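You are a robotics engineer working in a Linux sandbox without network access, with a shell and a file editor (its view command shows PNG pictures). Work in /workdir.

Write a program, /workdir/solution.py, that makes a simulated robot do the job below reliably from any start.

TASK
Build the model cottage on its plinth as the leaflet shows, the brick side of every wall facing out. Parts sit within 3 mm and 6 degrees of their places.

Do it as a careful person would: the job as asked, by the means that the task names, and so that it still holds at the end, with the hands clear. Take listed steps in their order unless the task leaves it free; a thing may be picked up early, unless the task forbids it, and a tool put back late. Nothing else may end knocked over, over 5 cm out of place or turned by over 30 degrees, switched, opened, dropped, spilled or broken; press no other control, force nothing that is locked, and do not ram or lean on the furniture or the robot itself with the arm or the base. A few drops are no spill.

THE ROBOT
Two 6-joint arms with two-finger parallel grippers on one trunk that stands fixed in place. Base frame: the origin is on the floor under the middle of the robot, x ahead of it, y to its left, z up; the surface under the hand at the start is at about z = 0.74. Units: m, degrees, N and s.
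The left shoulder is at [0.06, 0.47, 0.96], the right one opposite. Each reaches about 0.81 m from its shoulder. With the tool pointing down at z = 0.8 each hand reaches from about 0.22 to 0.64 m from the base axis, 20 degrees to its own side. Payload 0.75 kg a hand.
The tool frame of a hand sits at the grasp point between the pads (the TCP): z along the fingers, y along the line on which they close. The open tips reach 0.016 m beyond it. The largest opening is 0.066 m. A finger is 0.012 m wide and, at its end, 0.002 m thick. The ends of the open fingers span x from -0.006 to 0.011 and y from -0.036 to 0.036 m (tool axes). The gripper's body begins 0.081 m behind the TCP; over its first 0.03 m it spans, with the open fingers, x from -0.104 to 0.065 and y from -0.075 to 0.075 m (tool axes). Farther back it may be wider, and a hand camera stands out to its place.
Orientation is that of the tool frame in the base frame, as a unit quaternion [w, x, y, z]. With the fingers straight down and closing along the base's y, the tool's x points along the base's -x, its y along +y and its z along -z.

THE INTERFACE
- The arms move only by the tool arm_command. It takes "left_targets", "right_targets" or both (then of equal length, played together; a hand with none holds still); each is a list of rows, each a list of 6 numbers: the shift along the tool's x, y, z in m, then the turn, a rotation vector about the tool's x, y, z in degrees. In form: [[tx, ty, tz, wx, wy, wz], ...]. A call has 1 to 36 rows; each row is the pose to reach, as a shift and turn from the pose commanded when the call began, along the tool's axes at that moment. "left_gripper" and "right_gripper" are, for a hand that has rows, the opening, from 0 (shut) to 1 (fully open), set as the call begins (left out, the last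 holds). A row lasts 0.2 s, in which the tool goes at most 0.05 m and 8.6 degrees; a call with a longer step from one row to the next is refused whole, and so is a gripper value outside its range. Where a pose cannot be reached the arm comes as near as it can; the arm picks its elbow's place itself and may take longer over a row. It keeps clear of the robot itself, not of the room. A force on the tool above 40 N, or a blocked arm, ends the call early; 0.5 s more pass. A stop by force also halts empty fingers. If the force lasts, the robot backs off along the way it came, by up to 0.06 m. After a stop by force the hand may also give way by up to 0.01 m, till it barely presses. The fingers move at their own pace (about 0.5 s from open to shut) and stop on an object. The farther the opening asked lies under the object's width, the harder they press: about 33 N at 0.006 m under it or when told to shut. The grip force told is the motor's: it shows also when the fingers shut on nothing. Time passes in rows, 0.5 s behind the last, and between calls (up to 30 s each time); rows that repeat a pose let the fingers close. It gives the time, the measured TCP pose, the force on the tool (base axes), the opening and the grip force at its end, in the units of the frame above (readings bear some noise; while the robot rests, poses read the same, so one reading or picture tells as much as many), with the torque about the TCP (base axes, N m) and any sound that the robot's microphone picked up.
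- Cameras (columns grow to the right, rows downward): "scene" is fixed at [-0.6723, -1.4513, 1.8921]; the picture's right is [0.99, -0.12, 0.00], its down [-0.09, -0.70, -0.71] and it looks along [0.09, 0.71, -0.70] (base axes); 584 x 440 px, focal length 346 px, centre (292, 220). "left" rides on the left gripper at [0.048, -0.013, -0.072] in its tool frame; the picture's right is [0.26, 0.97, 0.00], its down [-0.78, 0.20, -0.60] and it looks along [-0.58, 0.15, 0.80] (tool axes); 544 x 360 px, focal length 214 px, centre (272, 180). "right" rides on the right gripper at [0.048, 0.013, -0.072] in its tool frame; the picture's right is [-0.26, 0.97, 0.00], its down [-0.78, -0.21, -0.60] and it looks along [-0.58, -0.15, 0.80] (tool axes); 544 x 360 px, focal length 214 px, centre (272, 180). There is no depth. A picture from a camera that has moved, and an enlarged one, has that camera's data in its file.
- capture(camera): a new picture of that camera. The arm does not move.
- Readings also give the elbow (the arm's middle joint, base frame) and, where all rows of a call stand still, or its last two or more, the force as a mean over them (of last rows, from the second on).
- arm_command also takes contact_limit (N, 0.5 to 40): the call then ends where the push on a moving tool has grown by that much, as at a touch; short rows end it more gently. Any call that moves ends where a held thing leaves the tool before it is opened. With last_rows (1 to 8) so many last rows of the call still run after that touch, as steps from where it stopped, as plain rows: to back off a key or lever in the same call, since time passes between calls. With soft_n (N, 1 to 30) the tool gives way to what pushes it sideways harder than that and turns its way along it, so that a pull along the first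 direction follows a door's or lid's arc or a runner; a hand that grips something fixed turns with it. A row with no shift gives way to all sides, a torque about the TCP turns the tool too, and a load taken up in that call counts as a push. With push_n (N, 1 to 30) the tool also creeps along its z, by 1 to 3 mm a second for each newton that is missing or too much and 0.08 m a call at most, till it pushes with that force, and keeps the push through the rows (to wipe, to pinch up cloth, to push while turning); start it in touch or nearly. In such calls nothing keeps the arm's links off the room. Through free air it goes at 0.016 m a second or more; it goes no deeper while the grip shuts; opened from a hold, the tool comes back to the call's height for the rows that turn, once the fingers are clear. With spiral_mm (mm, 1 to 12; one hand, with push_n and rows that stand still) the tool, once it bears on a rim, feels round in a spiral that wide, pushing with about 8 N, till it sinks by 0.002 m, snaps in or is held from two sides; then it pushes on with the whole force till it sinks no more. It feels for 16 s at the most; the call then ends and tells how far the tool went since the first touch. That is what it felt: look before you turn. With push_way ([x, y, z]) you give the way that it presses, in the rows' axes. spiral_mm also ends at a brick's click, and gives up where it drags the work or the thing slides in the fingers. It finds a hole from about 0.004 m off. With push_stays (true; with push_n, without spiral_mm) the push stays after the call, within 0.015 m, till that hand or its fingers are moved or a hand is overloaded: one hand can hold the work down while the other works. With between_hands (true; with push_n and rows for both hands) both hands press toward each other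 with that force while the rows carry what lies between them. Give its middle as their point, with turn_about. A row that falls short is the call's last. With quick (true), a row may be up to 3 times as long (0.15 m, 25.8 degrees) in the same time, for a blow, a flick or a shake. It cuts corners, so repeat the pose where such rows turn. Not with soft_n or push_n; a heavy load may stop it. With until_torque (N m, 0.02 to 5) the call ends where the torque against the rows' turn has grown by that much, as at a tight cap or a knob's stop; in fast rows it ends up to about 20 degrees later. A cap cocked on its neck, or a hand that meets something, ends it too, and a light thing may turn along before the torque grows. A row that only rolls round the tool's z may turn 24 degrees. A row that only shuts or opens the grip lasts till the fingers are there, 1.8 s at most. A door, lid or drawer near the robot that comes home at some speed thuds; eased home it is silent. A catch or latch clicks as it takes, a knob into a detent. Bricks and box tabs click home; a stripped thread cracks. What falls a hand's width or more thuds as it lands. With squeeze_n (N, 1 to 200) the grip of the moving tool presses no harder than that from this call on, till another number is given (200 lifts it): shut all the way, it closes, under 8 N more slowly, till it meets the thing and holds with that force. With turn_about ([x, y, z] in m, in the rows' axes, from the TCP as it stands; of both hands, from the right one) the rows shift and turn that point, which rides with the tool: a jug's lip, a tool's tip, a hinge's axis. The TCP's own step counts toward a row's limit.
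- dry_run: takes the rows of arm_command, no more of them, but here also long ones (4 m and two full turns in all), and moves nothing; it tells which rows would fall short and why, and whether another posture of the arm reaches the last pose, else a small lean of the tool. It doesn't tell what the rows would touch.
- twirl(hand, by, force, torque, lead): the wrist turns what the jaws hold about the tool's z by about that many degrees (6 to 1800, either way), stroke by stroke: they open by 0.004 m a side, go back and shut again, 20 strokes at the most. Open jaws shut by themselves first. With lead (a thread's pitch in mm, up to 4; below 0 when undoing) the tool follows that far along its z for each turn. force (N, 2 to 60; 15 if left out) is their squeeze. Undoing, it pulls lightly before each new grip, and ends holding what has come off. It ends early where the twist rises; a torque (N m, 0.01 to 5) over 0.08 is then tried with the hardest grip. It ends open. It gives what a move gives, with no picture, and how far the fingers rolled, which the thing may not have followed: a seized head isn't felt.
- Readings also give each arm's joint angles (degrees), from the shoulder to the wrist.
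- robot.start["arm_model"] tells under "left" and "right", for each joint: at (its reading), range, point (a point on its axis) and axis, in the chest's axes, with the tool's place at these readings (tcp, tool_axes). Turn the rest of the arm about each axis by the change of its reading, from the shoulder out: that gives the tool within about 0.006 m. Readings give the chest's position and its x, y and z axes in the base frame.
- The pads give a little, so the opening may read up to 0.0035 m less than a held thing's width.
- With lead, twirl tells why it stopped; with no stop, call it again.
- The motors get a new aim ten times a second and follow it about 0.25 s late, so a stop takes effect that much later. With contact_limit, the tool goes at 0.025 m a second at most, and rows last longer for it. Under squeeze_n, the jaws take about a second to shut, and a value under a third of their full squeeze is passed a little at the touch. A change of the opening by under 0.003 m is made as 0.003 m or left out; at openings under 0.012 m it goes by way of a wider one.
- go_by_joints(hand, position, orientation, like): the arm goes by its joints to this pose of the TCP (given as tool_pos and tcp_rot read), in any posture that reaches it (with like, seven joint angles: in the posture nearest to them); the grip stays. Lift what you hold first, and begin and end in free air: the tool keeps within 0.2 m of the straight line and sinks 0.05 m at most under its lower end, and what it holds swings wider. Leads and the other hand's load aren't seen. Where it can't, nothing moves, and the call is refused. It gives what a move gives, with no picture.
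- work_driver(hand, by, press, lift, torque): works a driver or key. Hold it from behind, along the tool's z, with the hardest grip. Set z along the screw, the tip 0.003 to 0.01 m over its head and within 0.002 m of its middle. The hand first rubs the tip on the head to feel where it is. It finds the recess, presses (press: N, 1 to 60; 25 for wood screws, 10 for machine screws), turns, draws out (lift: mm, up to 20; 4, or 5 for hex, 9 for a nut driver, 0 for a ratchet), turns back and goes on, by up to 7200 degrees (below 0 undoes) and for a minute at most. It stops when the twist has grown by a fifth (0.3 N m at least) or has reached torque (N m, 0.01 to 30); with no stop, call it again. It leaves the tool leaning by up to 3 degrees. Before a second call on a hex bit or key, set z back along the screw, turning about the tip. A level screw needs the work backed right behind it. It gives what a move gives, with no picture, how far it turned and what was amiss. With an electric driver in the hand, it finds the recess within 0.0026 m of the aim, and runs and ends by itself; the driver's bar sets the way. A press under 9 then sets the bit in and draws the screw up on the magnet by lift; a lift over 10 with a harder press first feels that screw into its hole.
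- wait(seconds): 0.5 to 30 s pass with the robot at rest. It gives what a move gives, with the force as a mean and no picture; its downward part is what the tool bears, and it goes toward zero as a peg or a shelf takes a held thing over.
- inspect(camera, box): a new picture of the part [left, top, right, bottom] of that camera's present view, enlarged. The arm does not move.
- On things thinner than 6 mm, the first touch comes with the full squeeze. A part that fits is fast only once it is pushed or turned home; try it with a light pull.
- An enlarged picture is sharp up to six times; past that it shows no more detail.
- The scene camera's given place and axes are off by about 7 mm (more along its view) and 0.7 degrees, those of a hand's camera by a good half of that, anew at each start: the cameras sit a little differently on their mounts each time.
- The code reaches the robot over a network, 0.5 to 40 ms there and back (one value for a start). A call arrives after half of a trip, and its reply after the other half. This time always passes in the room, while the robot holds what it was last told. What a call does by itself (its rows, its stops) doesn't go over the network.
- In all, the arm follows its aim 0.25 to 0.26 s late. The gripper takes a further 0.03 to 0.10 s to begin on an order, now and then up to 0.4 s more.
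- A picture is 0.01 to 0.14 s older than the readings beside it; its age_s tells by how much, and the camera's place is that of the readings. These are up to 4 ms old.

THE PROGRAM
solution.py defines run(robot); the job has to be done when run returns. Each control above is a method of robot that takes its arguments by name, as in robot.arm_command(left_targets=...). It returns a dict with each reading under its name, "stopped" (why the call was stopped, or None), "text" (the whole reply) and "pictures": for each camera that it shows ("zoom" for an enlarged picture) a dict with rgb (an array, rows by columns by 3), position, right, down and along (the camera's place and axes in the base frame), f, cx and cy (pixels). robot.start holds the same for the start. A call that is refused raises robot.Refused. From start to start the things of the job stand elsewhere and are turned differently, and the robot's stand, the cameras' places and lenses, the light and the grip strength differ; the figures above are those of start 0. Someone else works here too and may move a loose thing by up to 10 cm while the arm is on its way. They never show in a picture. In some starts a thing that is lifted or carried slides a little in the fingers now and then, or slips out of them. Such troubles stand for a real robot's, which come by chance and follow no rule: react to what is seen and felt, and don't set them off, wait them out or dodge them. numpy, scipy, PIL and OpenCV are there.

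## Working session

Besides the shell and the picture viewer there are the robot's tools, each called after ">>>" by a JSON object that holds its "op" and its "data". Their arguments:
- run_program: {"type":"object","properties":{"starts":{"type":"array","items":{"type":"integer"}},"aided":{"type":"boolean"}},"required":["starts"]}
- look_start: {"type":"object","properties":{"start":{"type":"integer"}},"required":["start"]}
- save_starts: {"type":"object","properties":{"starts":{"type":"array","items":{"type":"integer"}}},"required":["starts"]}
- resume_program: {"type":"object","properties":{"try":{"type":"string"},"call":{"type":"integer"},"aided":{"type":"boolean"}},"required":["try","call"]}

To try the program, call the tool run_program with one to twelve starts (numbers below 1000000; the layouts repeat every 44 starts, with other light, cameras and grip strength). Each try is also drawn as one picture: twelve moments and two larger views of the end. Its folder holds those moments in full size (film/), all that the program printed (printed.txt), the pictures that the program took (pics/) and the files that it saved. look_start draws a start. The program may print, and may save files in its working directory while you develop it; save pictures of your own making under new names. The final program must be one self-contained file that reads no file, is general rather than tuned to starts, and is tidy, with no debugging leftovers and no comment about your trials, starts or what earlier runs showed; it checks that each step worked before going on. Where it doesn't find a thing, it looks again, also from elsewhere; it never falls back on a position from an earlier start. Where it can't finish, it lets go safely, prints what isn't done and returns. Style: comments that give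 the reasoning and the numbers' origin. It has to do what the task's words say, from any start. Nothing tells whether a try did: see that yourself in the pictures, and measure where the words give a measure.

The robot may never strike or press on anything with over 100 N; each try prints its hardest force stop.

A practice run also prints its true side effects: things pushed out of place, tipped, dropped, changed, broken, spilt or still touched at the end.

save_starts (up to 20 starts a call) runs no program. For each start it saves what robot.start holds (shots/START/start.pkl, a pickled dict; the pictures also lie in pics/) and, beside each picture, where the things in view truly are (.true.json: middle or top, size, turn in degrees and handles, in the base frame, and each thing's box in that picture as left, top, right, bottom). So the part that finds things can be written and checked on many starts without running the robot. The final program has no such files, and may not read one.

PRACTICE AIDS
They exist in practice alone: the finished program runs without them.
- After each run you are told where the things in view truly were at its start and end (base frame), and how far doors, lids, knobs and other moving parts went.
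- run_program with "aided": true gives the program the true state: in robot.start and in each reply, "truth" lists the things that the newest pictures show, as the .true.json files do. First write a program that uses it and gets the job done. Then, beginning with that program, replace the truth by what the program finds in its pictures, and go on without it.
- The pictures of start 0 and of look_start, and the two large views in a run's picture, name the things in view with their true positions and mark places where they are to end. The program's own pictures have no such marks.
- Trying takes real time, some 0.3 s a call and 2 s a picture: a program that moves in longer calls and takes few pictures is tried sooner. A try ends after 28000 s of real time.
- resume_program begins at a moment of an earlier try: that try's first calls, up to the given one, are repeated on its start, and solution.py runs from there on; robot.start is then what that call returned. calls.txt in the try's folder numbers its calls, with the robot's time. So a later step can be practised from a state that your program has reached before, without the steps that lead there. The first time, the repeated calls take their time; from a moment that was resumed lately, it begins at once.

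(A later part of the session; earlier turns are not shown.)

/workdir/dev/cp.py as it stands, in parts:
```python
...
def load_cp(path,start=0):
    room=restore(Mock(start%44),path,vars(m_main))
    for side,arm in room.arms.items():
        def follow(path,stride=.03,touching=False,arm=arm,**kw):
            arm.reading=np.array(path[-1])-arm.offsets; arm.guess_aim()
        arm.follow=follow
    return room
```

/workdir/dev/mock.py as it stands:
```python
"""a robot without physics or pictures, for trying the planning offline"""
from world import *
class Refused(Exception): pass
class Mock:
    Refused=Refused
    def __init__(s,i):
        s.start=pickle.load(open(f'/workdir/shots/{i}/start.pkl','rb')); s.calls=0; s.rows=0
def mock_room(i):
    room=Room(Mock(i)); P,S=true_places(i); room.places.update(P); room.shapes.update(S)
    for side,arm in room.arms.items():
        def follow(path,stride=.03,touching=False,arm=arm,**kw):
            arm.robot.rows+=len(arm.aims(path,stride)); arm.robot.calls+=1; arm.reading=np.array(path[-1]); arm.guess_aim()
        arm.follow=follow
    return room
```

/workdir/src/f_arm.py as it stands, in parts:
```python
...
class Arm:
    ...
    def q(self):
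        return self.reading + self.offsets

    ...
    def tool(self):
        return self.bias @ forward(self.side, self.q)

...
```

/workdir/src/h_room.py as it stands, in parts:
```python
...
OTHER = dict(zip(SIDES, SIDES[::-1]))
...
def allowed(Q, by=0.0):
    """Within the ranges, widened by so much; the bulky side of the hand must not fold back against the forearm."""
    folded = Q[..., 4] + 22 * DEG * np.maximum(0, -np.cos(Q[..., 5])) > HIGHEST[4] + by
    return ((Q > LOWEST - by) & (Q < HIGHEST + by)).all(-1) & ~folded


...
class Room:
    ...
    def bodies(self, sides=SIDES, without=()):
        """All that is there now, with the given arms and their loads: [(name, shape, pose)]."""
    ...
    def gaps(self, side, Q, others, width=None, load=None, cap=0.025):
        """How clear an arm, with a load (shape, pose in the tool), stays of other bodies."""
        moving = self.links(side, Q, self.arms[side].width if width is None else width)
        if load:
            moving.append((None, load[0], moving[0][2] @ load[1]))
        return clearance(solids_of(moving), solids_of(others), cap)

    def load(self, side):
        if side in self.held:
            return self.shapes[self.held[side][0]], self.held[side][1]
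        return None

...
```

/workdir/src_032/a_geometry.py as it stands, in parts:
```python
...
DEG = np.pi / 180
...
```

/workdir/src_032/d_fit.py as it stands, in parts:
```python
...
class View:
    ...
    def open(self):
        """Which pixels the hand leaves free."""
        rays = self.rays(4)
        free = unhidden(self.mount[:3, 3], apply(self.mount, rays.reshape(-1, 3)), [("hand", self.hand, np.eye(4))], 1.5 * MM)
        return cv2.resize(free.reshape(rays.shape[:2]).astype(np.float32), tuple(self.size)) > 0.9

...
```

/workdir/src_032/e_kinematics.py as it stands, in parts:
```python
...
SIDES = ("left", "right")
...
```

```bash
cd /workdir/dev; cat cp.py; cat > t40.py <<'EOF'
from cp import *
room=load_cp('/workdir/runs/035_start108/cp/200.pkl',108)
for s in SIDES:
    a=room.arms[s]; print(s,a.q/DEG,a.tool[:3,3],a.tool[:3,2],a.width, allowed(a.q))
    oth=room.bodies([OTHER[s]])
    for b in oth:
        g=room.gaps(s,a.q[None],[b],load=room.load(s),cap=0.05)[0]
        if g<0.05: print('   ',b[0],g*1e3)
for c in (317,320):
  room=load_cp(f'/workdir/runs/035_start108/cp/{c}.pkl',108)
  for s in SIDES:
    a=room.arms[s]; print(s,a.q/DEG,a.tool[:3,3],a.tool[:3,2],a.width, allowed(a.q))
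    oth=room.bodies([OTHER[s]])
    for b in oth:
        g=room.gaps(s,a.q[None],[b],load=room.load(s),cap=0.05)[0]
        if g<0.05: print('   ',b[0],g*1e3)
EOF
OMP_NUM_THREADS=1 python t40.py
```

```text
from mock import *
import m_main
from m_main import *
def load_cp(path,start=0):
    room=restore(Mock(start%44),path,vars(m_main))
    for side,arm in room.arms.items():
        def follow(path,stride=.03,touching=False,arm=arm,**kw):
            arm.reading=np.array(path[-1])-arm.offsets; arm.guess_aim()
        arm.follow=follow
    return room
left [-40.51  48.54  45.75  -7.34  75.92  45.81] [0.5  0.06 0.9 ] [ 0.05 -0.21 -0.98] 0.0233 True
    plinth 43.53064450699351
    right -7.424277952834513
right [ 36.36  49.73  49.78  16.29  72.25 -62.95] [ 0.51 -0.07  0.87] [-0.04  0.3  -0.95] 0.0413 True
    stack 32.25852032305407
    pier 3 14.824799920782908
    left -7.86322837431988
left [-27.24  19.44  95.1   13.94  73.79  57.91] [0.44 0.33 0.9 ] [-0.01  0.26 -0.97] 0.005 True
    wall board 22.535772051940587
right [ 70.38  42.48  62.15 -40.01  69.14 -40.15] [0.37 0.03 0.91] [ 0.62 -0.05 -0.78] 0.066 True
    surroundings 40.50859278575064
left [-50.66  36.91  53.21  12.49  81.51 123.61] [0.45 0.07 0.97] [ 0.26  0.02 -0.97] 0.005 True
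    door 39.422413335624164
    pier 4 19.378618010372023
    pier 2 19.38835474979496
    right 8.130271894873559
    right forearm 34.65141904826538
right [ 70.19  42.55  62.56 -40.19  68.72 -40.39] [0.37 0.02 0.91] [ 0.62 -0.05 -0.78] 0.066 True
    surroundings 41.58478889517289
    left 8.130271925193506
    first gable 8.237124773963066
```

```bash
cd /workdir/runs; awk '/checkpoint.*holding roof/{p=1} p' 035_start108/log.txt | grep -vE "doubt|line up" | cut -c1-220 | tail -42; echo; awk '/TROUBLE/{p=1} p' 035_start163/log.txt | grep -E "roof" | cut -c1-220; ls 035_start163 035_start163/pics | head -30
```

```text
[4068  696]   entered [ 0.91 -4.    1.17]
[4074  696]   press None 21 [-0.45  0.43 -0.06 -1.09 -1.01 -4.3 ] [-6.5 -6.3 -0.9]
[4078  696]   press None 0 [ 0.08  0.01 -0.02  0.65  0.75  2.93] [0.7 0.2 2.7]
[4078  696] seat 2.4036312119301018 [0.7 0.2 2.7]
[4091  701]   fit102 roof [('r', 0.68, 116), ('l', 0.63, 134)] {'plinth': 0.69, 'stack': 0.65, 'first g': 0.63, 'second ': 0.0} moved [ 0.01  0.26 -0.15 -0.8   1.3  -0.77]
[4091  701] judge roof True [ 0.01  0.26 -0.29 -0.56  0.85 -0.77]
[4091  701] checkpoint 552 before lamp post
[4097  705] plan lamp post [('right', array([ 0.,  0., 66.]), array([-0., -0., -1.]))]
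[4110  706]   fit103 lamp post [('r', 0.74, 42)] {'roof bo': 0.53} moved [ 0.18  1.13 -0.08 -0.77  0.81 -0.37]
[4113  706] close lamp post [ 0.29 -0.16  0.46 -0.53 -0.15  0.23] [0.2 1.1 1.6]
[4118  706] lifted lamp post 0.013 [ 1.2  0.2 -4. ]
[4118  706] checkpoint 559 holding lamp post
[4138  709]   fit104 lamp post [('r', 0.75, 41), ('l', 0.71, 52)] {'plinth': 0.75, 'pier 1': 0.56, 'doorway': 0.58, 'second ': 0.0} moved [0.33 0.78 0.13 1.55 0.23 4.5 ]
[4138  709] hover lamp post lean [0. 0. 0.] [-0.04  0.92  0.27 -0.02  0.97  2.45]
[4143  709]   press 1 6 [-0.23 -0.16  0.28 -0.24  0.51 -0.55] [0.7 1.  1.4]
[4147  709]   press 1 0 [-0.05 -0.11  0.08  0.63  0.5   0.64] [0.4 0.1 6.6]
[4147  709] seat 0.14854209588344158 [0.4 0.1 6.6]
[4155  711]   fit105 lamp post [('r', 0.79, 42), ('l', 0.72, 71)] {'plinth': 0.73, 'pier 1': 0.58, 'second ': 0.0, 'doorway': 0.57} moved [-0.18  0.16  0.03 -0.16  0.3   0.12]
[4155  711] judge lamp post True [-0.18  0.16 -0.01 -0.07  0.63  0.12]
[4155  711] checkpoint 571 before pot
[4159  714] plan pot [('right', array([ 0.,  0., 13.]), array([-0.5 ,  0.  , -0.87]))]
[4173  714]   fit106 pot [('r', 0.76, 66)] {'roof bo': 0.86} moved [ 0.13  0.15 -0.23 -0.1   0.1  -0.65]
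[4176  714] close pot [ 0.01 -0.09  0.03  2.    0.51  0.91] [-4.6  0.   2.6]
[4181  714] lifted pot 0.0166 [ 5.1  0.2 -2.8]
[4181  714] checkpoint 579 holding pot
[4200  717]   fit107 pot [('r', 0.67, 46), ('l', 0.8, 70)] {'plinth': 0.7, 'stack': 0.65, 'roof': 0.66, 'second ': 0.0} moved [0.36 0.18 0.4  0.84 0.1  0.69]
[4221  725]   fit108 pot [('r', 0.72, 46), ('1', 0.3, 69), ('l', 0.71, 68)] {'plinth': 0.7, 'stack': 0.64, 'roof': 0.65, 'second ': 0.0} moved [ 1.12  0.63  0.16  0.27  1.24 -1.68]
[4254  737]   fit109 pot [('r', 0.71, 46), ('1', 0.22, 39), ('1', 0.71, 68), ('l', 0.75, 45)] {'plinth': 0.68, 'stack': 0.56, 'roof': 0.64, 'second ': 0.0} moved [ 0.71  0.18 -0.11 -0.54  1.24 -2.3 ]
[4254  737] hover pot lean [-0.34  1.07  0.  ] [ 0.72  0.48  0.08 -1.37 -0.51 -5.44]
[4268  737]   press None 4 [-0.16  0.04  0.12  0.14 -0.   -0.09] [1.  1.3 1.9]
[4271  737]   press None 1 [ 0.08 -0.1  -0.09  0.63  0.51  0.98] [3.5 2.4 0.6]
[4276  739]   fit110 pot [('r', 0.81, 47), ('l', 0.81, 45)] {'plinth': 0.67, 'stack': 0.61, 'roof': 0.67, 'second ': 0.0} moved [-0.06  0.23  0.12  0.62 -0.27  2.76]
[4276  739]   entered [ 1.28 -0.3   3.49]
[4276  739] seat 4.485054227916119 [3.5 2.4 0.6]
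[4300  747]   fit111 pot [('r', 0.79, 78), ('l', 0.76, 88)] {'plinth': 0.73, 'roof': 0.65, 'stack': 0.61, 'second ': 0.0} moved [-0.47  0.    0.23 -0.11 -0.64  1.07]
[4301  747] judge pot True [-0.47  0.    0.11 -0.16  1.04  1.07]
[4353  758]   fit112 plinth [('1', 0.79, 125), ('1', 0.63, 250), ('1', 0.75, 248), ('1', 0.79, 236)] {'door': 0.75, 'stack': 0.56, 'pier 1': 0.6, 'pier 2': 0.53, 'pier 3': 0.61, 'pier 4': 0.57, 'first g': 0.56, 'second '
[4354  759]   fit113 pot [('1', 0.67, 86), ('1', 0.59, 63), ('1', 0.75, 73), ('1', 0.62, 74)] {'plinth': 0.74} moved [-0.06  1.61  0.12 -0.55  1.61  0.72]
[4355  760]   fit114 lamp post [('1', 0.7, 58), ('1', 0.74, 38), ('1', 0.84, 39), ('1', 0.75, 48)] {'plinth': 0.74} moved [ 0.12  0.09  0.02  0.39  0.64 -0.49]
[4357  762]   fit115 roof [('1', 0.64, 209), ('1', 0.66, 250), ('1', 0.64, 235), ('1', 0.62, 244)] {'plinth': 0.73} moved [ 0.05  0.32  0.06 -0.71  2.27 -0.34]
[4393  765]   fit116 roof [('1', 0.69, 181), ('1', 0.66, 221), ('1', 0.71, 139)] {'plinth': 0.67, 'stack': 0.67, 'pot': 0.67, 'first g': 0.63} moved [ 0.13  0.29 -0.12 -0.54  1.87 -0.73]
[4393  765] judge roof True [ 0.13  0.29 -0.16 -1.11  1.67 -0.78]

[4174  841] TROUBLE the roof does not sit right
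[4216  851]   fit82 plinth [('1', 0.68, 241), ('1', 0.71, 61), ('1', 0.71, 157), ('1', 0.63, 235)] {'door': 0.72, 'stack': 0.56, 'pier 1': 0.61, 'pier 2': 0.67, 'pier 3': 0.56, 'pier 4': 0.47, 'first g': 0.62, 'second ':
[4219  853]   fit83 roof [('1', 0.72, 202), ('1', 0.63, 207), ('1', 0.63, 236), ('1', 0.61, 194)] {'plinth': 0.67} moved [-0.15 -0.08  0.13 -0.01 -0.77  0.04]
[4219  853] judge roof False [ 0.01  0.11  0.1   0.31 -3.92 -0.17]
[4344  891]   fit96 roof board [('1', 0.69, 114), ('1', 0.67, 117), ('1', 0.73, 121), ('1', 0.72, 146)] {'lamp po': 0.63, 'pot': 0.54} moved [ 0.01  0.02 -0.02 -0.3  -0.85  0.02]
[4347  893]   fit97 pot [('1', 0.5, 63), ('1', 0.55, 67), ('1', 0.49, 73), ('1', 0.63, 74)] {'roof bo': 0.71} moved [-0.18  1.08  0.26 -0.89 -0.16  0.16]
[4350  896]   fit98 lamp post [('1', 0.74, 53), ('1', 0.67, 40), ('1', 0.64, 48), ('1', 0.52, 65)] {'roof bo': 0.71} moved [-0.44 -0.47 -0.01 -0.13 -0.74 -0.4 ]
[4350  896] checkpoint 559 before roof
[4351  897] plan roof [('left', array([-8.,  0., 68.]), array([-0.,  0., -1.]))]
[4363  897]   fit99 roof [('l', 0.73, 123)] {'stack': 0.73, 'second ': 0.0, 'weather': 0.0, 'plinth': 0.59} moved [-0.5  -0.02  0.16 -0.32  1.06  0.48]
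[4367  897] close roof [-0.02  0.06 -0.13 -0.24  0.23  1.44] [ 1.6 -1.6  2.8]
[4378  897] lifted roof 0.0092 [-0.2  1.2 -4.4]
[4378  897] checkpoint 566 holding roof
[4390  900]   fit100 roof [('l', 0.66, 82), ('r', 0.61, 111)] {'plinth': 0.58, 'stack': 0.58, 'second ': 0.53} moved [ 0.15 -0.23  0.38 -1.97  0.26 -1.79]
[4390  900] hover roof lean [ 1.09 -0.31  0.  ] [ 0.31  0.11  0.48 -4.59  0.64 -2.81]
[4408  905]   fit101 roof [('l', 0.71, 72), ('r', 0.53, 141)] {'plinth': 0.6, 'stack': 0.71, 'second ': 0.61} moved [ 0.12  0.82  0.02  1.28 -2.36 -0.14]
[4439  916]   fit102 roof [('l', 0.72, 122), ('r', 0.57, 163)] {'plinth': 0.61, 'stack': 0.63, 'second ': 0.59, 'first g': 0.0} moved [-0.27  0.5   0.53 -0.68 -0.5  -1.02]
[4439  916] judge roof True [-0.27  0.5   0.42 -0.28 -0.75 -1.02]
[4467  921]   fit103 lamp post [('r', 0.88, 17)] {'roof bo': 0.53} moved [ 0.16  0.93 -0.08  0.68  1.21 -0.14]
[4560  932]   fit107 pot [('r', 0.67, 69)] {'roof bo': 0.85} moved [ 0.06  0.53 -0.07 -0.66  0.68  0.07]
[4582  935]   fit108 pot [('r', 0.66, 62), ('l', 0.74, 47)] {'plinth': 0.0, 'stack': 0.66, 'roof': 0.69, 'second ': 0.0} moved [ 2.49 -1.09 -0.32  1.26  2.18  1.45]
[4605  937]   fit109 pot [('r', 0.78, 62), ('l', 0.82, 44)] {'plinth': 0.0, 'stack': 0.49, 'roof': 0.67, 'second ': 0.0} moved [-1.31  0.23  0.07 -1.17  0.78  0.67]
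[4619  941]   fit110 pot [('r', 0.71, 82), ('l', 0.78, 89)] {'plinth': 0.76, 'roof': 0.67, 'stack': 0.59, 'second ': 0.0} moved [ 0.4   1.02 -0.12 -0.62  0.58  1.01]
[4670  953]   fit111 plinth [('1', 0.76, 141), ('1', 0.6, 79), ('1', 0.62, 250), ('1', 0.64, 250)] {'door': 0.67, 'stack': 0.53, 'pier 1': 0.62, 'pier 2': 0.59, 'pier 3': 0.58, 'pier 4': 0.53, 'first g': 0.69, 'second ':
[4678  958]   fit114 roof [('1', 0.63, 218), ('1', 0.71, 167), ('1', 0.66, 250), ('1', 0.58, 245)] {'plinth': 0.65} moved [-0.03  0.18  0.09  0.3  -0.3  -0.35]
035_start163:
calls.txt
cp
film
film.png
fits
log.txt
moves.txt
pics
printed.txt
solution.py

035_start163/pics:
000_left.json
000_left.png
000_right.json
000_right.png
000_scene.json
000_scene.png
006_zoom.json
006_zoom.png
010_zoom.json
010_zoom.png
013_zoom.json
013_zoom.png
016_zoom.json
016_zoom.png
018_zoom.json
018_zoom.png
021_zoom.json
```

```bash
cd /workdir/runs; awk '/checkpoint.*holding roof/{p=1} /TROUBLE/{p=0} p' 035_start163/log.txt | grep -E "fit|hover|doubt|entered" | cut -c1-220; echo; awk '/checkpoint.*holding roof/{p=1} /before lamp/{p=0} p' 035_start108/log.txt | grep -E "fit|hover|doubt|entered" | cut -c1-220; cat ../dev/mont.py
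```

```text
[4105  831]   fit77 roof [('r', 0.66, 112), ('l', 0.6, 218)] {'plinth': 0.76, 'stack': 0.63, 'second ': 0.72} moved [ 0.2   0.12 -0.35 -1.    3.42  1.4 ]
[4105  831]    doubt 1.46 rivals 0
[4113  834]   fit78 roof [('r', 0.67, 112), ('1', 0.59, 218), ('l', 0.62, 250)] {'plinth': 0.66, 'stack': 0.63, 'second ': 0.67} moved [ 0.48  0.04 -0.06 -0.8   3.64  0.77]
[4113  835]    doubt 0.56 rivals 0
[4113  835] hover roof lean [ 0.59 -0.64  0.  ] [ 0.01  0.29  0.24 -0.75  2.89 -4.95]
[4130  836]   fit79 roof [('r', 0.71, 106), ('l', 0.65, 250)] {'plinth': 0.28, 'stack': 0.58, 'second ': 0.47} moved [-0.13 -0.14 -0.07 -0.01  2.29  0.67]
[4130  836]    doubt 0.48 rivals 0
[4130  836]   entered [ 0.42  3.   -0.35]
[4144  838]   fit80 roof [('r', 0.65, 133), ('l', 0.68, 191)] {'plinth': 0.61, 'stack': 0.59, 'second ': 0.9, 'first g': 0.67} moved [ 0.38  0.26  0.06 -0.34 -1.53 -0.03]
[4144  838]    doubt 0.4 rivals 0
[4174  841]   fit81 roof [('1', 0.66, 211), ('1', 0.69, 223), ('1', 0.65, 220)] {'plinth': 0.65, 'stack': 0.57, 'second ': 0.49, 'weather': 0.0} moved [-0.2  -0.07  0.07 -0.02 -0.44 -0.18]
[4390  900]   fit100 roof [('l', 0.66, 82), ('r', 0.61, 111)] {'plinth': 0.58, 'stack': 0.58, 'second ': 0.53} moved [ 0.15 -0.23  0.38 -1.97  0.26 -1.79]
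[4390  900]    doubt 0.33 rivals 0
[4390  900] hover roof lean [ 1.09 -0.31  0.  ] [ 0.31  0.11  0.48 -4.59  0.64 -2.81]
[4408  905]   fit101 roof [('l', 0.71, 72), ('r', 0.53, 141)] {'plinth': 0.6, 'stack': 0.71, 'second ': 0.61} moved [ 0.12  0.82  0.02  1.28 -2.36 -0.14]
[4408  905]    doubt 0.29 rivals 0
[4408  905]   entered [ 1.1  -1.89 -1.31]
[4439  916]   fit102 roof [('l', 0.72, 122), ('r', 0.57, 163)] {'plinth': 0.61, 'stack': 0.63, 'second ': 0.59, 'first g': 0.0} moved [-0.27  0.5   0.53 -0.68 -0.5  -1.02]
[4439  916]    doubt 0.46 rivals 0
[4467  921]   fit103 lamp post [('r', 0.88, 17)] {'roof bo': 0.53} moved [ 0.16  0.93 -0.08  0.68  1.21 -0.14]
[4504  924]   fit104 lamp post [('r', 0.74, 29), ('l', 0.65, 45)] {'plinth': 0.72, 'pier 3': 0.57, 'doorway': 0.53, 'second ': 0.0} moved [-0.11  0.39 -0.29 -1.14 -1.3   4.43]
[4504  924]    doubt 0.92 rivals 0
[4521  927]   fit105 lamp post [('r', 0.63, 25), ('1', 0.63, 46), ('l', 0.59, 62)] {'plinth': 0.72, 'pier 3': 0.55, 'doorway': 0.57, 'second ': 0.0} moved [-0.76 -0.15 -0.18 -1.09 -1.58  1.44]
[4521  927]    doubt 0.57 rivals 0
[4521  927] hover lamp post lean [0. 0. 0.] [-1.34  0.02 -0.39 -0.18 -4.94 -1.9 ]
[4550  929]   fit106 lamp post [('r', 0.77, 14), ('l', 0.69, 76)] {'plinth': 0.72, 'pier 3': 0.7, 'second ': 0.0, 'doorway': 0.81} moved [ 0.99  0.29  0.01  0.08  1.   -0.52]
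[4550  929]    doubt 0.38 rivals 0
[4560  932]   fit107 pot [('r', 0.67, 69)] {'roof bo': 0.85} moved [ 0.06  0.53 -0.07 -0.66  0.68  0.07]
[4582  935]   fit108 pot [('r', 0.66, 62), ('l', 0.74, 47)] {'plinth': 0.0, 'stack': 0.66, 'roof': 0.69, 'second ': 0.0} moved [ 2.49 -1.09 -0.32  1.26  2.18  1.45]
[4582  935]    doubt 0.52 rivals 0
[4582  935] hover pot lean [ 0.41 -1.13  0.  ] [ 2.37 -1.04 -0.08  2.08  3.32 -0.38]
[4605  937]   fit109 pot [('r', 0.78, 62), ('l', 0.82, 44)] {'plinth': 0.0, 'stack': 0.49, 'roof': 0.67, 'second ': 0.0} moved [-1.31  0.23  0.07 -1.17  0.78  0.67]
[4605  937]    doubt 0.44 rivals 0
[4605  937]   entered [-0.29  0.89  1.39]
[4619  941]   fit110 pot [('r', 0.71, 82), ('l', 0.78, 89)] {'plinth': 0.76, 'roof': 0.67, 'stack': 0.59, 'second ': 0.0} moved [ 0.4   1.02 -0.12 -0.62  0.58  1.01]
[4619  941]    doubt 0.74 rivals 0
[4670  953]   fit111 plinth [('1', 0.76, 141), ('1', 0.6, 79), ('1', 0.62, 250), ('1', 0.64, 250)] {'door': 0.67, 'stack': 0.53, 'pier 1': 0.62, 'pier 2': 0.59, 'pier 3': 0.58, 'pier 4': 0.53, 'first g': 0.69, 'second ':
[4672  954]   fit112 pot [('1', 0.69, 87), ('1', 0.68, 68), ('1', 0.63, 73), ('1', 0.62, 76)] {'plinth': 0.65} moved [ 0.82  1.07  0.12 -0.25 -0.29  0.65]
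[4677  957]   fit113 lamp post [('1', 0.67, 62), ('1', 0.67, 43), ('1', 0.72, 43), ('1', 0.55, 70)] {'plinth': 0.66} moved [-0.27  0.1  -0.01  0.07  0.6  -0.45]
[4678  958]   fit114 roof [('1', 0.63, 218), ('1', 0.71, 167), ('1', 0.66, 250), ('1', 0.58, 245)] {'plinth': 0.65} moved [-0.03  0.18  0.09  0.3  -0.3  -0.35]

[3873  655]   fit88 roof [('r', 0.74, 67), ('l', 0.61, 115)] {'plinth': 0.67, 'stack': 0.58, 'second ': 0.8} moved [ 2.52  0.8   0.2  -0.51  1.3  -3.02]
[3873  655]    doubt 0.53 rivals 0
[3873  655] hover roof lean [-0.28 -0.39  0.  ] [ 2.38  1.   -0.11 -0.75 -0.29 -5.44]
[3890  658]   fit89 roof [('r', 0.76, 66), ('l', 0.64, 149)] {'plinth': 0.67, 'stack': 0.61, 'second ': 0.86} moved [ 0.03 -0.13  0.29  0.49  1.29  0.16]
[3890  658]    doubt 1.79 rivals 0
[3906  661]   fit90 roof [('r', 0.75, 66), ('1', 0.59, 148), ('l', 0.59, 216)] {'plinth': 0.66, 'stack': 0.61, 'second ': 0.8} moved [ 0.05 -0.32  0.01  0.15  5.11 -0.7 ]
[3906  661]    doubt 0.78 rivals 0
[3922  664]   fit91 roof [('r', 0.73, 66), ('1', 0.58, 66), ('1', 0.59, 216), ('l', 0.6, 207)] {'plinth': 0.66, 'stack': 0.61, 'second ': 0.78} moved [-0.07 -0.56  0.09 -0.02  5.07 -0.66]
[3922  664]    doubt 0.66 rivals 0
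[3922  664] hover roof lean [ 0.3  -3.13  0.  ] [-0.08 -0.36  0.06 -1.95  7.28  0.1 ]
[3936  666]   fit92 roof [('r', 0.73, 61), ('l', 0.62, 209)] {'plinth': 0.68, 'stack': 0.54, 'second ': 0.79} moved [-0.26 -0.06 -0.24  2.19 -6.02 -0.37]
[3936  666]    doubt 0.38 rivals 0
[3936  666]   entered [ 2.37 -6.85 -1.43]
[3945  667]   fit93 roof [('r', 0.75, 67), ('l', 0.63, 207)] {'plinth': 0.65, 'stack': 0.6, 'second ': 0.75} moved [ 0.17  0.07  0.22 -2.    3.96  0.33]
[3945  668]    doubt 1.43 rivals 0
[3960  671]   fit94 roof [('r', 0.74, 67), ('1', 0.58, 207), ('l', 0.68, 186)] {'plinth': 0.64, 'stack': 0.58, 'second ': 0.76} moved [ 0.36  0.18 -0.24 -3.17  6.04 -0.81]
[3960  671]    doubt 0.76 rivals 0
[3984  681]   fit95 roof [('r', 0.71, 67), ('1', 0.57, 204), ('1', 0.66, 55), ('l', 0.59, 199)] {'plinth': 0.68, 'stack': 0.59, 'second ': 0.69} moved [ 0.57  0.2  -0.26 -3.51  6.75 -1.45]
[3984  681]    doubt 0.73 rivals 0
[3984  681] hover roof lean [ 0.09 -5.7   0.  ] [ 0.56  0.14 -0.36 -4.04  9.24 -0.4 ]
[4004  684]   fit96 roof [('r', 0.75, 66), ('l', 0.74, 47)] {'plinth': 0.71, 'stack': 0.62, 'second ': 0.82} moved [ 0.37  0.02  0.82  3.2  -4.22  1.92]
[4004  684]    doubt 0.75 rivals 0
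[4019  687]   fit97 roof [('r', 0.75, 67), ('1', 0.69, 47), ('l', 0.61, 240)] {'plinth': 0.71, 'stack': 0.63, 'second ': 0.69} moved [-0.17  0.14  0.12  1.8  -3.86  2.84]
[4020  687]    doubt 0.35 rivals 0
[4020  687] hover roof lean [ 0.05 -2.44  0.  ] [-0.54  0.32  0.28  2.35 -9.39  1.03]
[4026  688]   fit98 roof [('r', 0.76, 66), ('l', 0.64, 233)] {'plinth': 0.71, 'stack': 0.65, 'second ': 0.78} moved [ 0.47  0.1   0.17  0.25  1.79 -1.37]
[4026  688]    doubt 1.44 rivals 0
[4037  691]   fit99 roof [('r', 0.73, 66), ('1', 0.65, 233), ('l', 0.61, 201)] {'plinth': 0.71, 'stack': 0.59, 'second ': 0.81} moved [ 0.31 -0.09  0.03 -0.04  2.77 -1.05]
[4037  691]    doubt 0.78 rivals 0
[4050  695]   fit100 roof [('r', 0.74, 67), ('1', 0.65, 223), ('1', 0.6, 168), ('l', 0.63, 104)] {'plinth': 0.7, 'stack': 0.61, 'second ': 0.84} moved [-0.22 -0.06 -0.08 -0.16  2.4  -0.62]
[4050  695]    doubt 0.61 rivals 0
[4050  695] hover roof lean [ 0.28 -3.3   0.  ] [-0.   -0.37  0.36  0.17  5.41  0.85]
[4068  696]   fit101 roof [('r', 0.68, 63), ('l', 0.71, 120)] {'plinth': 0.73, 'stack': 0.44, 'second ': 0.91} moved [-0.62 -0.25  0.07  0.26 -3.24  0.63]
[4068  696]    doubt 0.45 rivals 0
[4068  696]   entered [ 0.91 -4.    1.17]
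[4091  701]   fit102 roof [('r', 0.68, 116), ('l', 0.63, 134)] {'plinth': 0.69, 'stack': 0.65, 'first g': 0.63, 'second ': 0.0} moved [ 0.01  0.26 -0.15 -0.8   1.3  -0.77]
[4091  701]    doubt 0.84 rivals 0
import sys, glob, cv2, numpy as np
def mont(files, cols, out, rot=False, scale=1.0, label=True):
    ims=[]
    for f in files:
        im=cv2.imread(f) if isinstance(f,str) else f
        if rot: im=cv2.rotate(im,cv2.ROTATE_180)
        if scale!=1: im=cv2.resize(im,None,fx=scale,fy=scale,interpolation=cv2.INTER_AREA if scale<1 else cv2.INTER_CUBIC)
        im=im.copy()
        if label and isinstance(f,str): cv2.putText(im,f.split('/')[-1][:-4],(3,14),0,0.45,(0,255,255),1)
        ims.append(im)
    h=max(i.shape[0] for i in ims); w=max(i.shape[1] for i in ims)
    rows=(len(ims)+cols-1)//cols
    M=np.zeros((rows*h,cols*w,3),np.uint8)
    for k,im in enumerate(ims): M[k//cols*h:k//cols*h+im.shape[0],k%cols*w:k%cols*w+im.shape[1]]=im
    cv2.imwrite(out,M)
if __name__=='__main__':
    a=sys.argv[1:]
    rot='-r' in a; a=[x for x in a if x!='-r']
    sc=1.0
    if '-s' in a: i=a.index('-s'); sc=float(a[i+1]); del a[i:i+2]
    mont(a[2:],int(a[0]),a[1],rot,sc)
```

```bash
cd /workdir; cat src/d_fit.py
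```

```text
from b_shape import *  # DEV

# ----------------------------------------------------------------------------
# Fitting poses to the edges in pictures
# ----------------------------------------------------------------------------
HAND_SLACK = spread(0.4, 2)     # what calibration leaves of a hand's error
SEEN, SURE = 0.48, 0.58         # a right fit mostly has more support than these; one in a false hollow lies between


class View:
    """A picture, the frame (a key of the fit's poses) that its camera rides on, the pose of that
    frame as the arm told it, and the shape of the hand in it."""

    def __init__(self, picture, frame, tool, mount, hand):
        self.frame, self.tool, self.mount, self.hand = frame, tool, mount, hand
        self.slack = HAND_SLACK
        self.rgb = np.asarray(picture["rgb"])
        self.f = picture["f"]
        self.centre = np.array([picture["cx"], picture["cy"]]) - 0.5    # pixel middles count
        self.size = np.array(self.rgb.shape[1::-1])
        # Logarithms make contrasts independent of the light; the floor keeps grain in the dark down.
        floor = 4 + 0.08 * float(self.rgb.mean())
        self.log = np.log(cv2.GaussianBlur(self.rgb.astype(np.float32), (0, 0), 0.7) + floor)

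    def kept(self):
        """Gives the picture a frame of its own, so that the arm may move on."""
        self.frame = id(self)
        return self

    def camera(self, poses):
        return poses[self.frame] @ self.mount

    def project(self, camera, points):
        local = (points - camera[:3, 3]) @ camera[:3, :3]
        depth = np.maximum(local[..., 2], 1e-3)
        return local[..., :2] * (self.f / depth)[..., None] + self.centre, depth

    def inside(self, pixels, border=3):
        return ((pixels > border) & (pixels < self.size - 1 - border)).all(-1)

    def rays(self, step):
        """Sight lines of depth 1 through the middles of blocks of pixels (camera's axes)."""
        blocks = np.dstack(np.meshgrid(*(np.arange(n // step) for n in self.size)))
        return np.dstack([((blocks + 0.5) * step - 0.5 - self.centre) / self.f, np.ones(blocks.shape[:2])])

    def open(self):
        """Which pixels the hand leaves free."""
        rays = self.rays(4)
        free = unhidden(self.mount[:3, 3], apply(self.mount, rays.reshape(-1, 3)), [("hand", self.hand, np.eye(4))], 1.5 * MM)
        return cv2.resize(free.reshape(rays.shape[:2]).astype(np.float32), tuple(self.size)) > 0.9

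    def gradient(self, camera, points, normals):
        """How a point's picture moves along its normal when the point moves (px per m)."""
        local = (points - camera[:3, 3]) @ camera[:3, :3]
        slope = -(normals * local[:, :2]).sum(1) / local[:, 2]
        return (np.c_[normals, slope] * (self.f / local[:, 2])[:, None]) @ camera[:3, :3].T


def unhidden(eyes, points, bodies, grow, owner=None):
    """Which points none of the bodies [(name, shape, pose)] hides. They count as grown by so
    much, as their places are unsure; not so the one that the points lie on."""
    free = np.ones(len(points), bool)
    for name, shape, T in bodies if len(points) else ():
        back = inv(T)
        local_eyes, local = apply(back, eyes), apply(back, points)
        if shape.bounds.entry(local_eyes, local, max(grow, 0)).min() < 1 or shape.bounds.outside(local_eyes).min() < 0.01:
            for solid in shape.solids:
                free &= solid.entry(local_eyes, local, -0.4 * MM if name == owner else grow) == 1
    return free


def edge_points(shape, eye, sharpness):
    """The edge points that face an eye (shape's axes): place, way, marked side, tone; and their worth,
    which is less along a foreshortened edge. Fine edges count where a millimetre on their face covers
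    enough of the picture (`sharpness`: focal length). Any first few of the points are a fair sample."""
    E = shape.edges
    distance = np.linalg.norm(eye - E[:, 0], axis=1)
    sight = (eye - E[:, 0]) / distance[:, None]
    facing = np.maximum((sight * E[:, 4]).sum(1), (sight * E[:, 5]).sum(1))
    flat = (E[:, 4] == E[:, 5]).all(1)
    across = np.abs((cross(sight, E[:, 1]) * E[:, 2]).sum(1))
    keep = facing > np.where(flat, 0.15, 0.0)      # a pattern seen at under 9 degrees is a blur
    keep &= ~shape.fine | (sharpness * across * MM / distance > 0.5)
    keep &= ~shape.fine | (E[:, 3] != BRICKIER).any(1) | (across > 0.45)     # aslant, bricks hide their joints
    found, kept, fine = [E[:, :4]], [keep], [shape.fine]
    for z, radius, slope in shape.rounds:      # the outline of bodies turned about z
        c = (radius + slope * (eye[2] - z)) / max(np.hypot(eye[0], eye[1]), 1e-6)
        for sign in (-1, 1):
            angle = np.arctan2(eye[1], eye[0]) + sign * np.arccos(np.clip(c, -1, 1))
            out = np.c_[np.cos(angle), np.sin(angle), 0 * angle]
            found.append(np.stack([out * radius[:, None] + z[:, None] * EZ, unit(out * slope + EZ), -out, 0 * out], 1))
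            kept, fine = kept + [np.abs(c) < 0.95], fine + [np.zeros(len(c), bool)]
    E, keep, fine = map(np.concatenate, (found, kept, fine))
    worth = np.maximum(np.linalg.norm(cross(unit(eye - E[:, 0]), E[:, 1]), axis=1), 0.3) * np.where(fine, 0.7, 1)
    order = np.argsort(np.arange(len(E)) * GOLDEN % 1 * (1 + fine))
    return E[order[keep[order]]], worth[order[keep[order]]]


class Trace:
    """The edge points of one thing in one view, and the contrast across each of them."""

    def __init__(self, view, name, bodies, poses, most, fine):
        self.view, self.name = view, name
        camera, T = view.camera(poses), poses[name]
        E, worth = edge_points(bodies[name], apply(inv(T), camera[:3, 3]), view.f * fine)
        points = apply(T, E[:, 0])
        chosen = np.flatnonzero(view.inside(view.project(camera, points)[0]))[:3 * most]
        about = [(n, shape, poses[n]) for n, shape in {**bodies, view.frame: view.hand}.items() if shape]
        chosen = chosen[unhidden(camera[:3, 3], points[chosen], about, 1.2 * MM, name)][:most]
        self.E, self.worth = E[chosen], worth[chosen]

    def lay(self, poses):
        """Pixels of the points, and the unit normals there toward the marked side."""
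        view, T = self.view, poses[self.name]
        camera = view.camera(poses)
        pixels, ahead, aside = (view.project(camera, apply(T, self.E[:, 0] + d))[0]
                                for d in (0, self.E[:, 1] * 1e-4, self.E[:, 2] * 1e-4))
        normals = unit(ahead - pixels)[:, ::-1] * [1, -1]
        return pixels, normals * np.where((normals * (aside - pixels)).sum(1) < 0, -1, 1)[:, None]

    def measure(self, poses, reach):
        """Reads the contrast along every normal, `reach` pixels each way, and finds its peaks."""
        self.pixels, self.normals = self.lay(poses)
        steps = np.arange(-reach - 2, reach + 3)
        line = self.pixels[:, None] + steps[:, None] * self.normals[:, None]
        along = (self.normals[:, ::-1] * [1, -1])[:, None]
        profile = sum(cv2.remap(self.view.log, (line + k * along).astype(np.float32), None, cv2.INTER_LINEAR,
                                borderMode=cv2.BORDER_REPLICATE) for k in (-1.5, 0, 1.5)) / 3
        change = profile[:, 2:] - profile[:, :-2]
        tone = self.E[:, 3]
        known = tone.any(1)[:, None]
        contrast = np.where(known, np.einsum("nsc,nc->ns", change, tone), 0.7 * np.linalg.norm(change, axis=2))
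        before, here, after = contrast[:, :-2], contrast[:, 1:-1], contrast[:, 2:]
        peak = (here >= before) & (here > after) & (here > 0.025)
        self.offsets = steps[2:-2] + np.where(peak, 0.5 * (before - after), 0) / np.where(
            peak, before + after - 2 * here, -1)
        # Strength saturates, so that a faint edge in the shade counts nearly like one in the sun;
        # a ripple beside a much stronger edge counts less.
        strongest = cv2.dilate(np.abs(here).astype(np.float32), np.ones((1, 7), np.uint8))
        self.strength = np.where(peak, here / (np.abs(here) + 0.06 + 0.25 * strongest) / 0.8, 0) * self.worth[:, None]

    def best_edges(self, moved, width):
        """For points that have moved so far along their normals (one row of them each): the way
        to the best edge within about `width` pixels, and its weight."""
        gaps = self.offsets[:, None] - moved[:, :, None]
        votes = self.strength[:, None] / (1 + (gaps / width) ** 2) ** 2
        best = votes.argmax(2)[:, :, None]
        return [np.take_along_axis(w, best, 2)[:, :, 0] for w in (gaps, votes)]

    def pull(self, poses, width):
        """The points, their pixels per metre, the ways to their edges and the weights of these."""
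        view = self.view
        camera = view.camera(poses)
        points = apply(poses[self.name], self.E[:, 0])
        moved = ((view.project(camera, points)[0] - self.pixels) * self.normals).sum(1)
        gap, weight = self.best_edges(moved[:, None], width)
        return points, view.gradient(camera, points, self.normals), gap[:, 0], weight[:, 0]


def skew(v):
    return np.array([[0, -v[2], v[1]], [v[2], 0, -v[0]], [-v[1], v[0], 0]])


def variance(gradient, width):
    """Neighbouring points err alike, so each counts as good to a pixel and 0.25 mm only."""
    return max(1.0, width / 2) ** 2 + (gradient ** 2).sum(1) * (0.25 * MM) ** 2


class Prior(typing.NamedTuple):
    """What is known beforehand: a frame's `pivot` (a pose in it) has about the pose `mean` in the
    `parent` frame, or in the base frame; `slack` gives six deviations along the pivot's axes."""
    mean: np.ndarray
    slack: np.ndarray
    parent: object = None
    pivot: np.ndarray = np.eye(4)


class Fit:
    """Gauss-Newton fit of the poses of hands and things to pictures and to priors (name -> Prior).
    A frame without a prior stays where it is. bodies: name -> shape."""

    def __init__(self, views, poses, priors, bodies, traced, most=250):
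        self.views, self.poses, self.priors, self.bodies = views, dict(poses), priors, bodies
        self.traced, self.most = traced, most
        self.slot = {name: slice(6 * i, 6 * i + 6) for i, name in enumerate(priors)}
        self.traces, self.cov = [], None

    def branch(self):
        twin = copy.copy(self)
        twin.poses, twin.traces = dict(self.poses), [copy.copy(trace) for trace in self.traces]
        return twin

    def trace(self, fine):
        traces = (Trace(v, n, self.bodies, self.poses, self.most, fine) for v in self.views for n in self.traced)
        self.traces = [t for t in traces if len(t.E) >= 4]
        return self

    def lever(self, name, point):
        """The change at a point that rides on a frame, for a change of all the poses."""
        J = np.zeros((6, 6 * len(self.slot)))
        if name in self.slot:
            J[:, self.slot[name]] = np.eye(6)
            J[3:, self.slot[name]][:, :3] = -skew(point - self.poses[name][:3, 3])
        return J

    def prior_terms(self):
        """The priors as equations J change = r, in standard deviations."""
        is_at = np.array([self.poses[name] @ prior.pivot for name, prior in self.priors.items()])
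        due = np.array([self.poses.get(prior.parent, np.eye(4)) @ prior.mean for prior in self.priors.values()])
        J = np.array([self.lever(name, T[:3, 3]) - self.lever(prior.parent, T[:3, 3])
                      for (name, prior), T in zip(self.priors.items(), is_at)])
        W = np.zeros((len(J), 6, 6))
        W[:, :3, :3] = W[:, 3:, 3:] = np.swapaxes(due[:, :3, :3], 1, 2)
        W /= np.array([prior.slack for prior in self.priors.values()])[:, :, None]
        return np.concatenate(W @ J), (W @ change_to(is_at, due)[:, :, None]).ravel()

    def jacobian(self, trace, points, gradient):
        J = np.zeros((len(points), 6 * len(self.slot)))
        for frame, sign in ((trace.name, 1), (trace.view.frame, -1)):
            if frame in self.slot:
                J[:, self.slot[frame]] += sign * np.c_[cross(points - self.poses[frame][:3, 3], gradient), gradient]
        return J

    def move(self, change):
        for name, slot in self.slot.items():
            self.poses[name] = nudged(self.poses[name], change[slot])
        return self

    def settle(self, *widths):
        for width in widths:
            for trace in self.traces:
                trace.measure(self.poses, int(2 * width + 3))
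            for _ in range(3):
                J, r = self.prior_terms()
                H, g = J.T @ J, J.T @ r
                for trace in self.traces:
                    points, gradient, gap, weight = trace.pull(self.poses, width)
                    J, weight = self.jacobian(trace, points, gradient), weight / variance(gradient, width)
                    H, g = H + J.T @ (J * weight[:, None]), g + J.T @ (weight * gap)
                self.cov = np.linalg.inv(H)
                self.move(self.cov @ g)
        return self

    def leaps(self, share, scale, starts=150, count=3):
        """The best few unlike changes found by settling from many starts at once, on contrasts that are read
        but once. Each start draws a `share` of the frames anew; so do its heirs, if it has done well."""
        if not self.traces:
            return [np.zeros(6 * len(self.slot))]
        P, r = self.prior_terms()

        def redrawn(changes, share):
            anew = np.repeat(RANDOM.random((starts, len(self.slot))) < share, 6, 1) * (np.arange(starts) > 0)[:, None]
            draws = RANDOM.normal(size=changes.shape) * RANDOM.uniform(0.3, scale, (starts, 1))
            return np.linalg.solve(P, np.where(anew, draws + r, changes @ P.T).T).T

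        changes, terms = redrawn(np.zeros((starts, len(r))), share), []
        for trace in self.traces:
            points = apply(self.poses[trace.name], trace.E[:, 0])
            gradient = trace.view.gradient(trace.view.camera(self.poses), points, trace.lay(self.poses)[1])
            J = self.jacobian(trace, points, gradient)
            reach = int(min(60, np.percentile(np.abs(J @ changes.T), 98) + 5))
            trace.measure(self.poses, reach)
            steps, used = np.arange(-reach - 5, reach + 6), np.flatnonzero(J.any(0))
            tables = {width: trace.best_edges(steps + np.zeros((len(J), 1)), width) for width in (5, 2)}
            terms.append((J[:, used], used, gradient, steps, tables))
        results = []
        for _ in range(2):
            for width in (5, 5, 5, 2, 2, 2):
                misses = r - changes @ P.T
                H, g, score = P.T @ P + np.zeros((starts, 1, 1)), misses @ P, -0.5 * (misses ** 2).sum(1)
                for J, used, gradient, steps, tables in terms:
                    moved = changes[:, used] @ J.T
                    at = np.arange(len(J)), np.clip(np.rint(moved).astype(int) - steps[0], 0, len(steps) - 1)
                    gaps, votes = (table[at] for table in tables[width])
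                    weight = votes / variance(gradient, width)
                    H[:, used[:, None], used] += (weight @ (J[:, :, None] * J[:, None]).reshape(len(J), -1)).reshape(starts, len(used), -1)
                    g[:, used] += (weight * (gaps + steps[at[1]] - moved)) @ J
                    score += votes.sum(1)
                changes = changes + np.linalg.solve(H, g[:, :, None])[:, :, 0]
            results.append((changes, score))
            changes = redrawn(changes[np.argsort(-score)[np.arange(starts) % 10]], 0.4)
        changes, score = map(np.concatenate, zip(*results))
        shifts, chosen = [changes[:, used] @ J.T for J, used, *_ in terms], []
        for i in np.argsort(-score)[:starts]:
            if len(chosen) < count and all(max(np.abs(s[i] - s[k]).mean() for s in shifts) > 2.5 for k in chosen):
                chosen.append(i)
        return changes[chosen]

    def hunt(self, patience=7):
        """Parallel edges make false hollows, so this leaps from hollow to hollow while it finds a better
        one, and farther and farther while some view speaks against the first traced thing."""
        best, merit = self, -np.inf
        for k in range(patience):
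            start = best.branch().trace(fine=False)
            fit = max((start.branch().move(change).settle(3).trace(fine=True).settle(2.5, 1.5)
                       for change in start.leaps(0.5 if k else 1, 1.6 + 0.2 * k)), key=Fit.merit)
            gain = fit.merit() - merit
            best, merit = (fit, fit.merit()) if gain > 0 else (best, merit)
            if gain < 0.005 and (best.weakest(self.traced[0]) > SURE or best.support(self.traced[0])[0] < 0.8 * SEEN):
                break
        return best

    def weakest(self, name):
        """A thing's least support in the views that show a fair part of it."""
        return min([s for s, n in (self.support(name, view.frame) for view in self.views) if n >= 25], default=1)

    def votes(self, name=None, frame=None):
        """What the edge points (of one thing, in one view) are worth, what they have found, and their number."""
        traces = [t for t in self.traces if name in (None, t.name) and frame in (None, t.view.frame)]
        return (sum(t.worth.sum() for t in traces), sum(t.pull(self.poses, 1.8)[3].sum() for t in traces),
                sum(len(t.E) for t in traces))

    def merit(self):
        """The support of all things, less what the fit costs against the priors."""
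        worth, found, _ = self.votes()
        return (found - 0.5 * (self.prior_terms()[1] ** 2).sum()) / (worth + 10)

    def support(self, name, frame=None):
        """The share of a thing's edge points that lie on an edge, and how many are in sight."""
        worth, found, count = self.votes(name, frame)
        return found / max(worth, 1), count

    def doubt(self, name, other, point):
        """The largest standard deviation of one thing's place against another's, at a point."""
        J = (self.lever(name, point) - self.lever(other, point))[3:]
        return np.sqrt(np.linalg.eigvalsh(J @ self.cov @ J.T).max())
```

```bash
cd /workdir/runs; python ../dev/mont.py 1 /tmp/m.png 035_start163/fits/078.jpg 035_start163/fits/079.jpg 035_start108/fits/091.jpg
```

```text
(no output)
```

View /tmp/m.png

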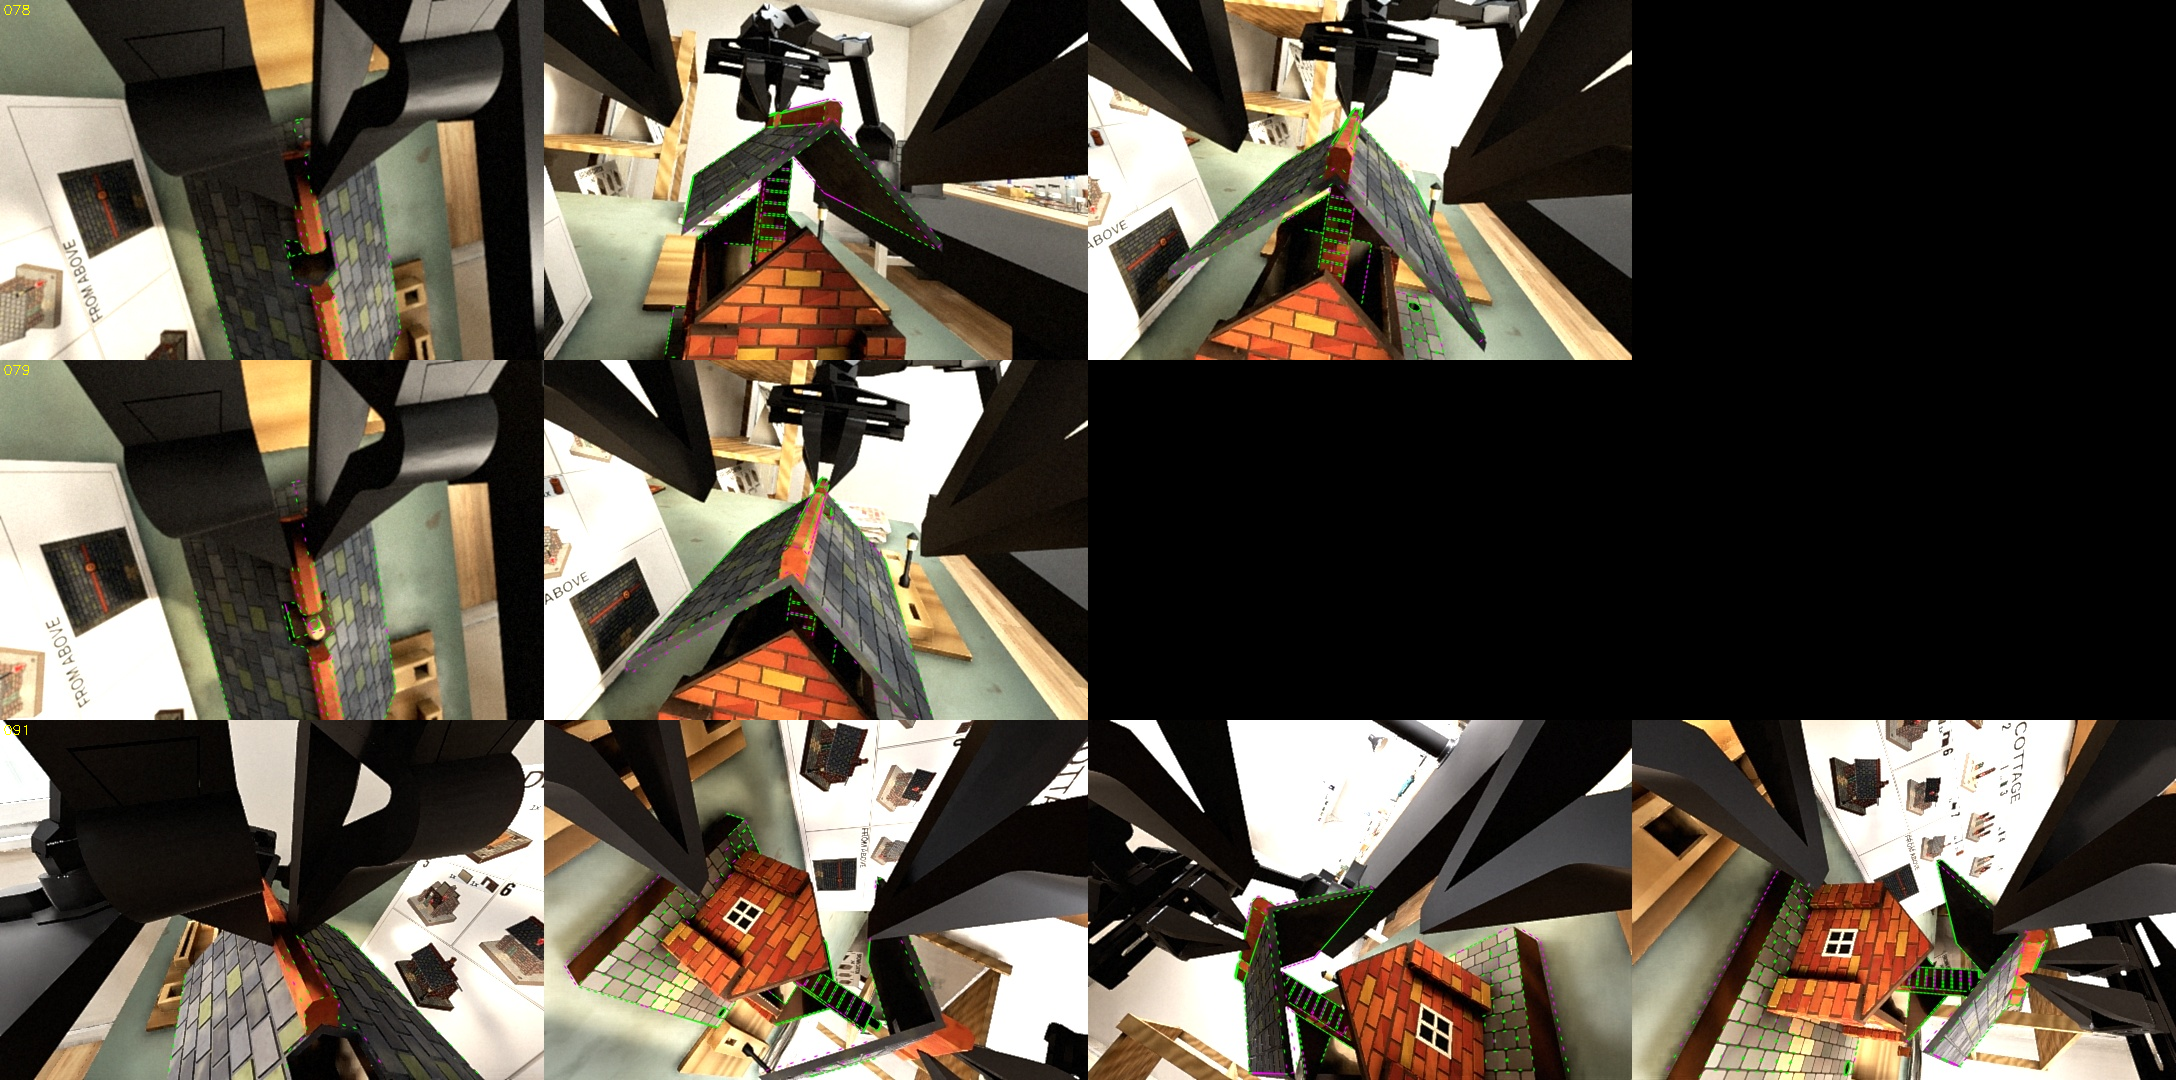

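```bash
cd /workdir; ls shots | head -3; python - <<'EOF'
import json,glob
f=sorted(glob.glob('/workdir/shots/*/pics/*scene.true.json'))[0]
d=json.load(open(f)); print(type(d)); print(json.dumps(d)[:900])
EOF
for s in 108 163 159; do grep -E "checkpoint.*roof" runs/035_start$s/log.txt; done
```

```text
0
1
10
<class 'dict'>
{"time_s": 0.0, "things": [{"name": "cottage plinth", "centre": [0.441, -0.041, 0.753], "size": [0.21, 0.172, 0.026], "yaw": -81.0, "tilt": 0, "foot_top_z": [0.74, 0.766], "box": [437, 156, 489, 186]}, {"name": "corner pier", "centre": [0.471, 0.263, 0.791], "size": [0.024, 0.024, 0.087], "yaw": -162.0, "tilt": 0, "foot_top_z": [0.748, 0.835], "box": [441, 127, 450, 142]}, {"name": "corner pier", "centre": [0.374, 0.15, 0.794], "size": [0.024, 0.024, 0.087], "yaw": -90.0, "tilt": 0, "foot_top_z": [0.751, 0.838], "box": [434, 138, 443, 151]}, {"name": "corner pier", "centre": [0.446, 0.15, 0.794], "size": [0.024, 0.024, 0.087], "yaw": -90.0, "tilt": 0, "foot_top_z": [0.751, 0.838], "box": [446, 137, 455, 150]}, {"name": "corner pier", "centre": [0.573, 0.206, 0.783], "size": [0.024, 0.024, 0.087], "yaw": 35.0, "tilt": 0, "foot_top_z": [0.74, 0.827]}, {"name": "doorway wall", "centre": [0.
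[3825  649] checkpoint 485 before roof
[3839  650] checkpoint 492 holding roof
[4061  825] checkpoint 482 before roof
[4075  826] checkpoint 489 holding roof
[4350  896] checkpoint 559 before roof
[4378  897] checkpoint 566 holding roof
[3219  546] checkpoint 421 before roof
[3239  547] checkpoint 428 holding roof
```

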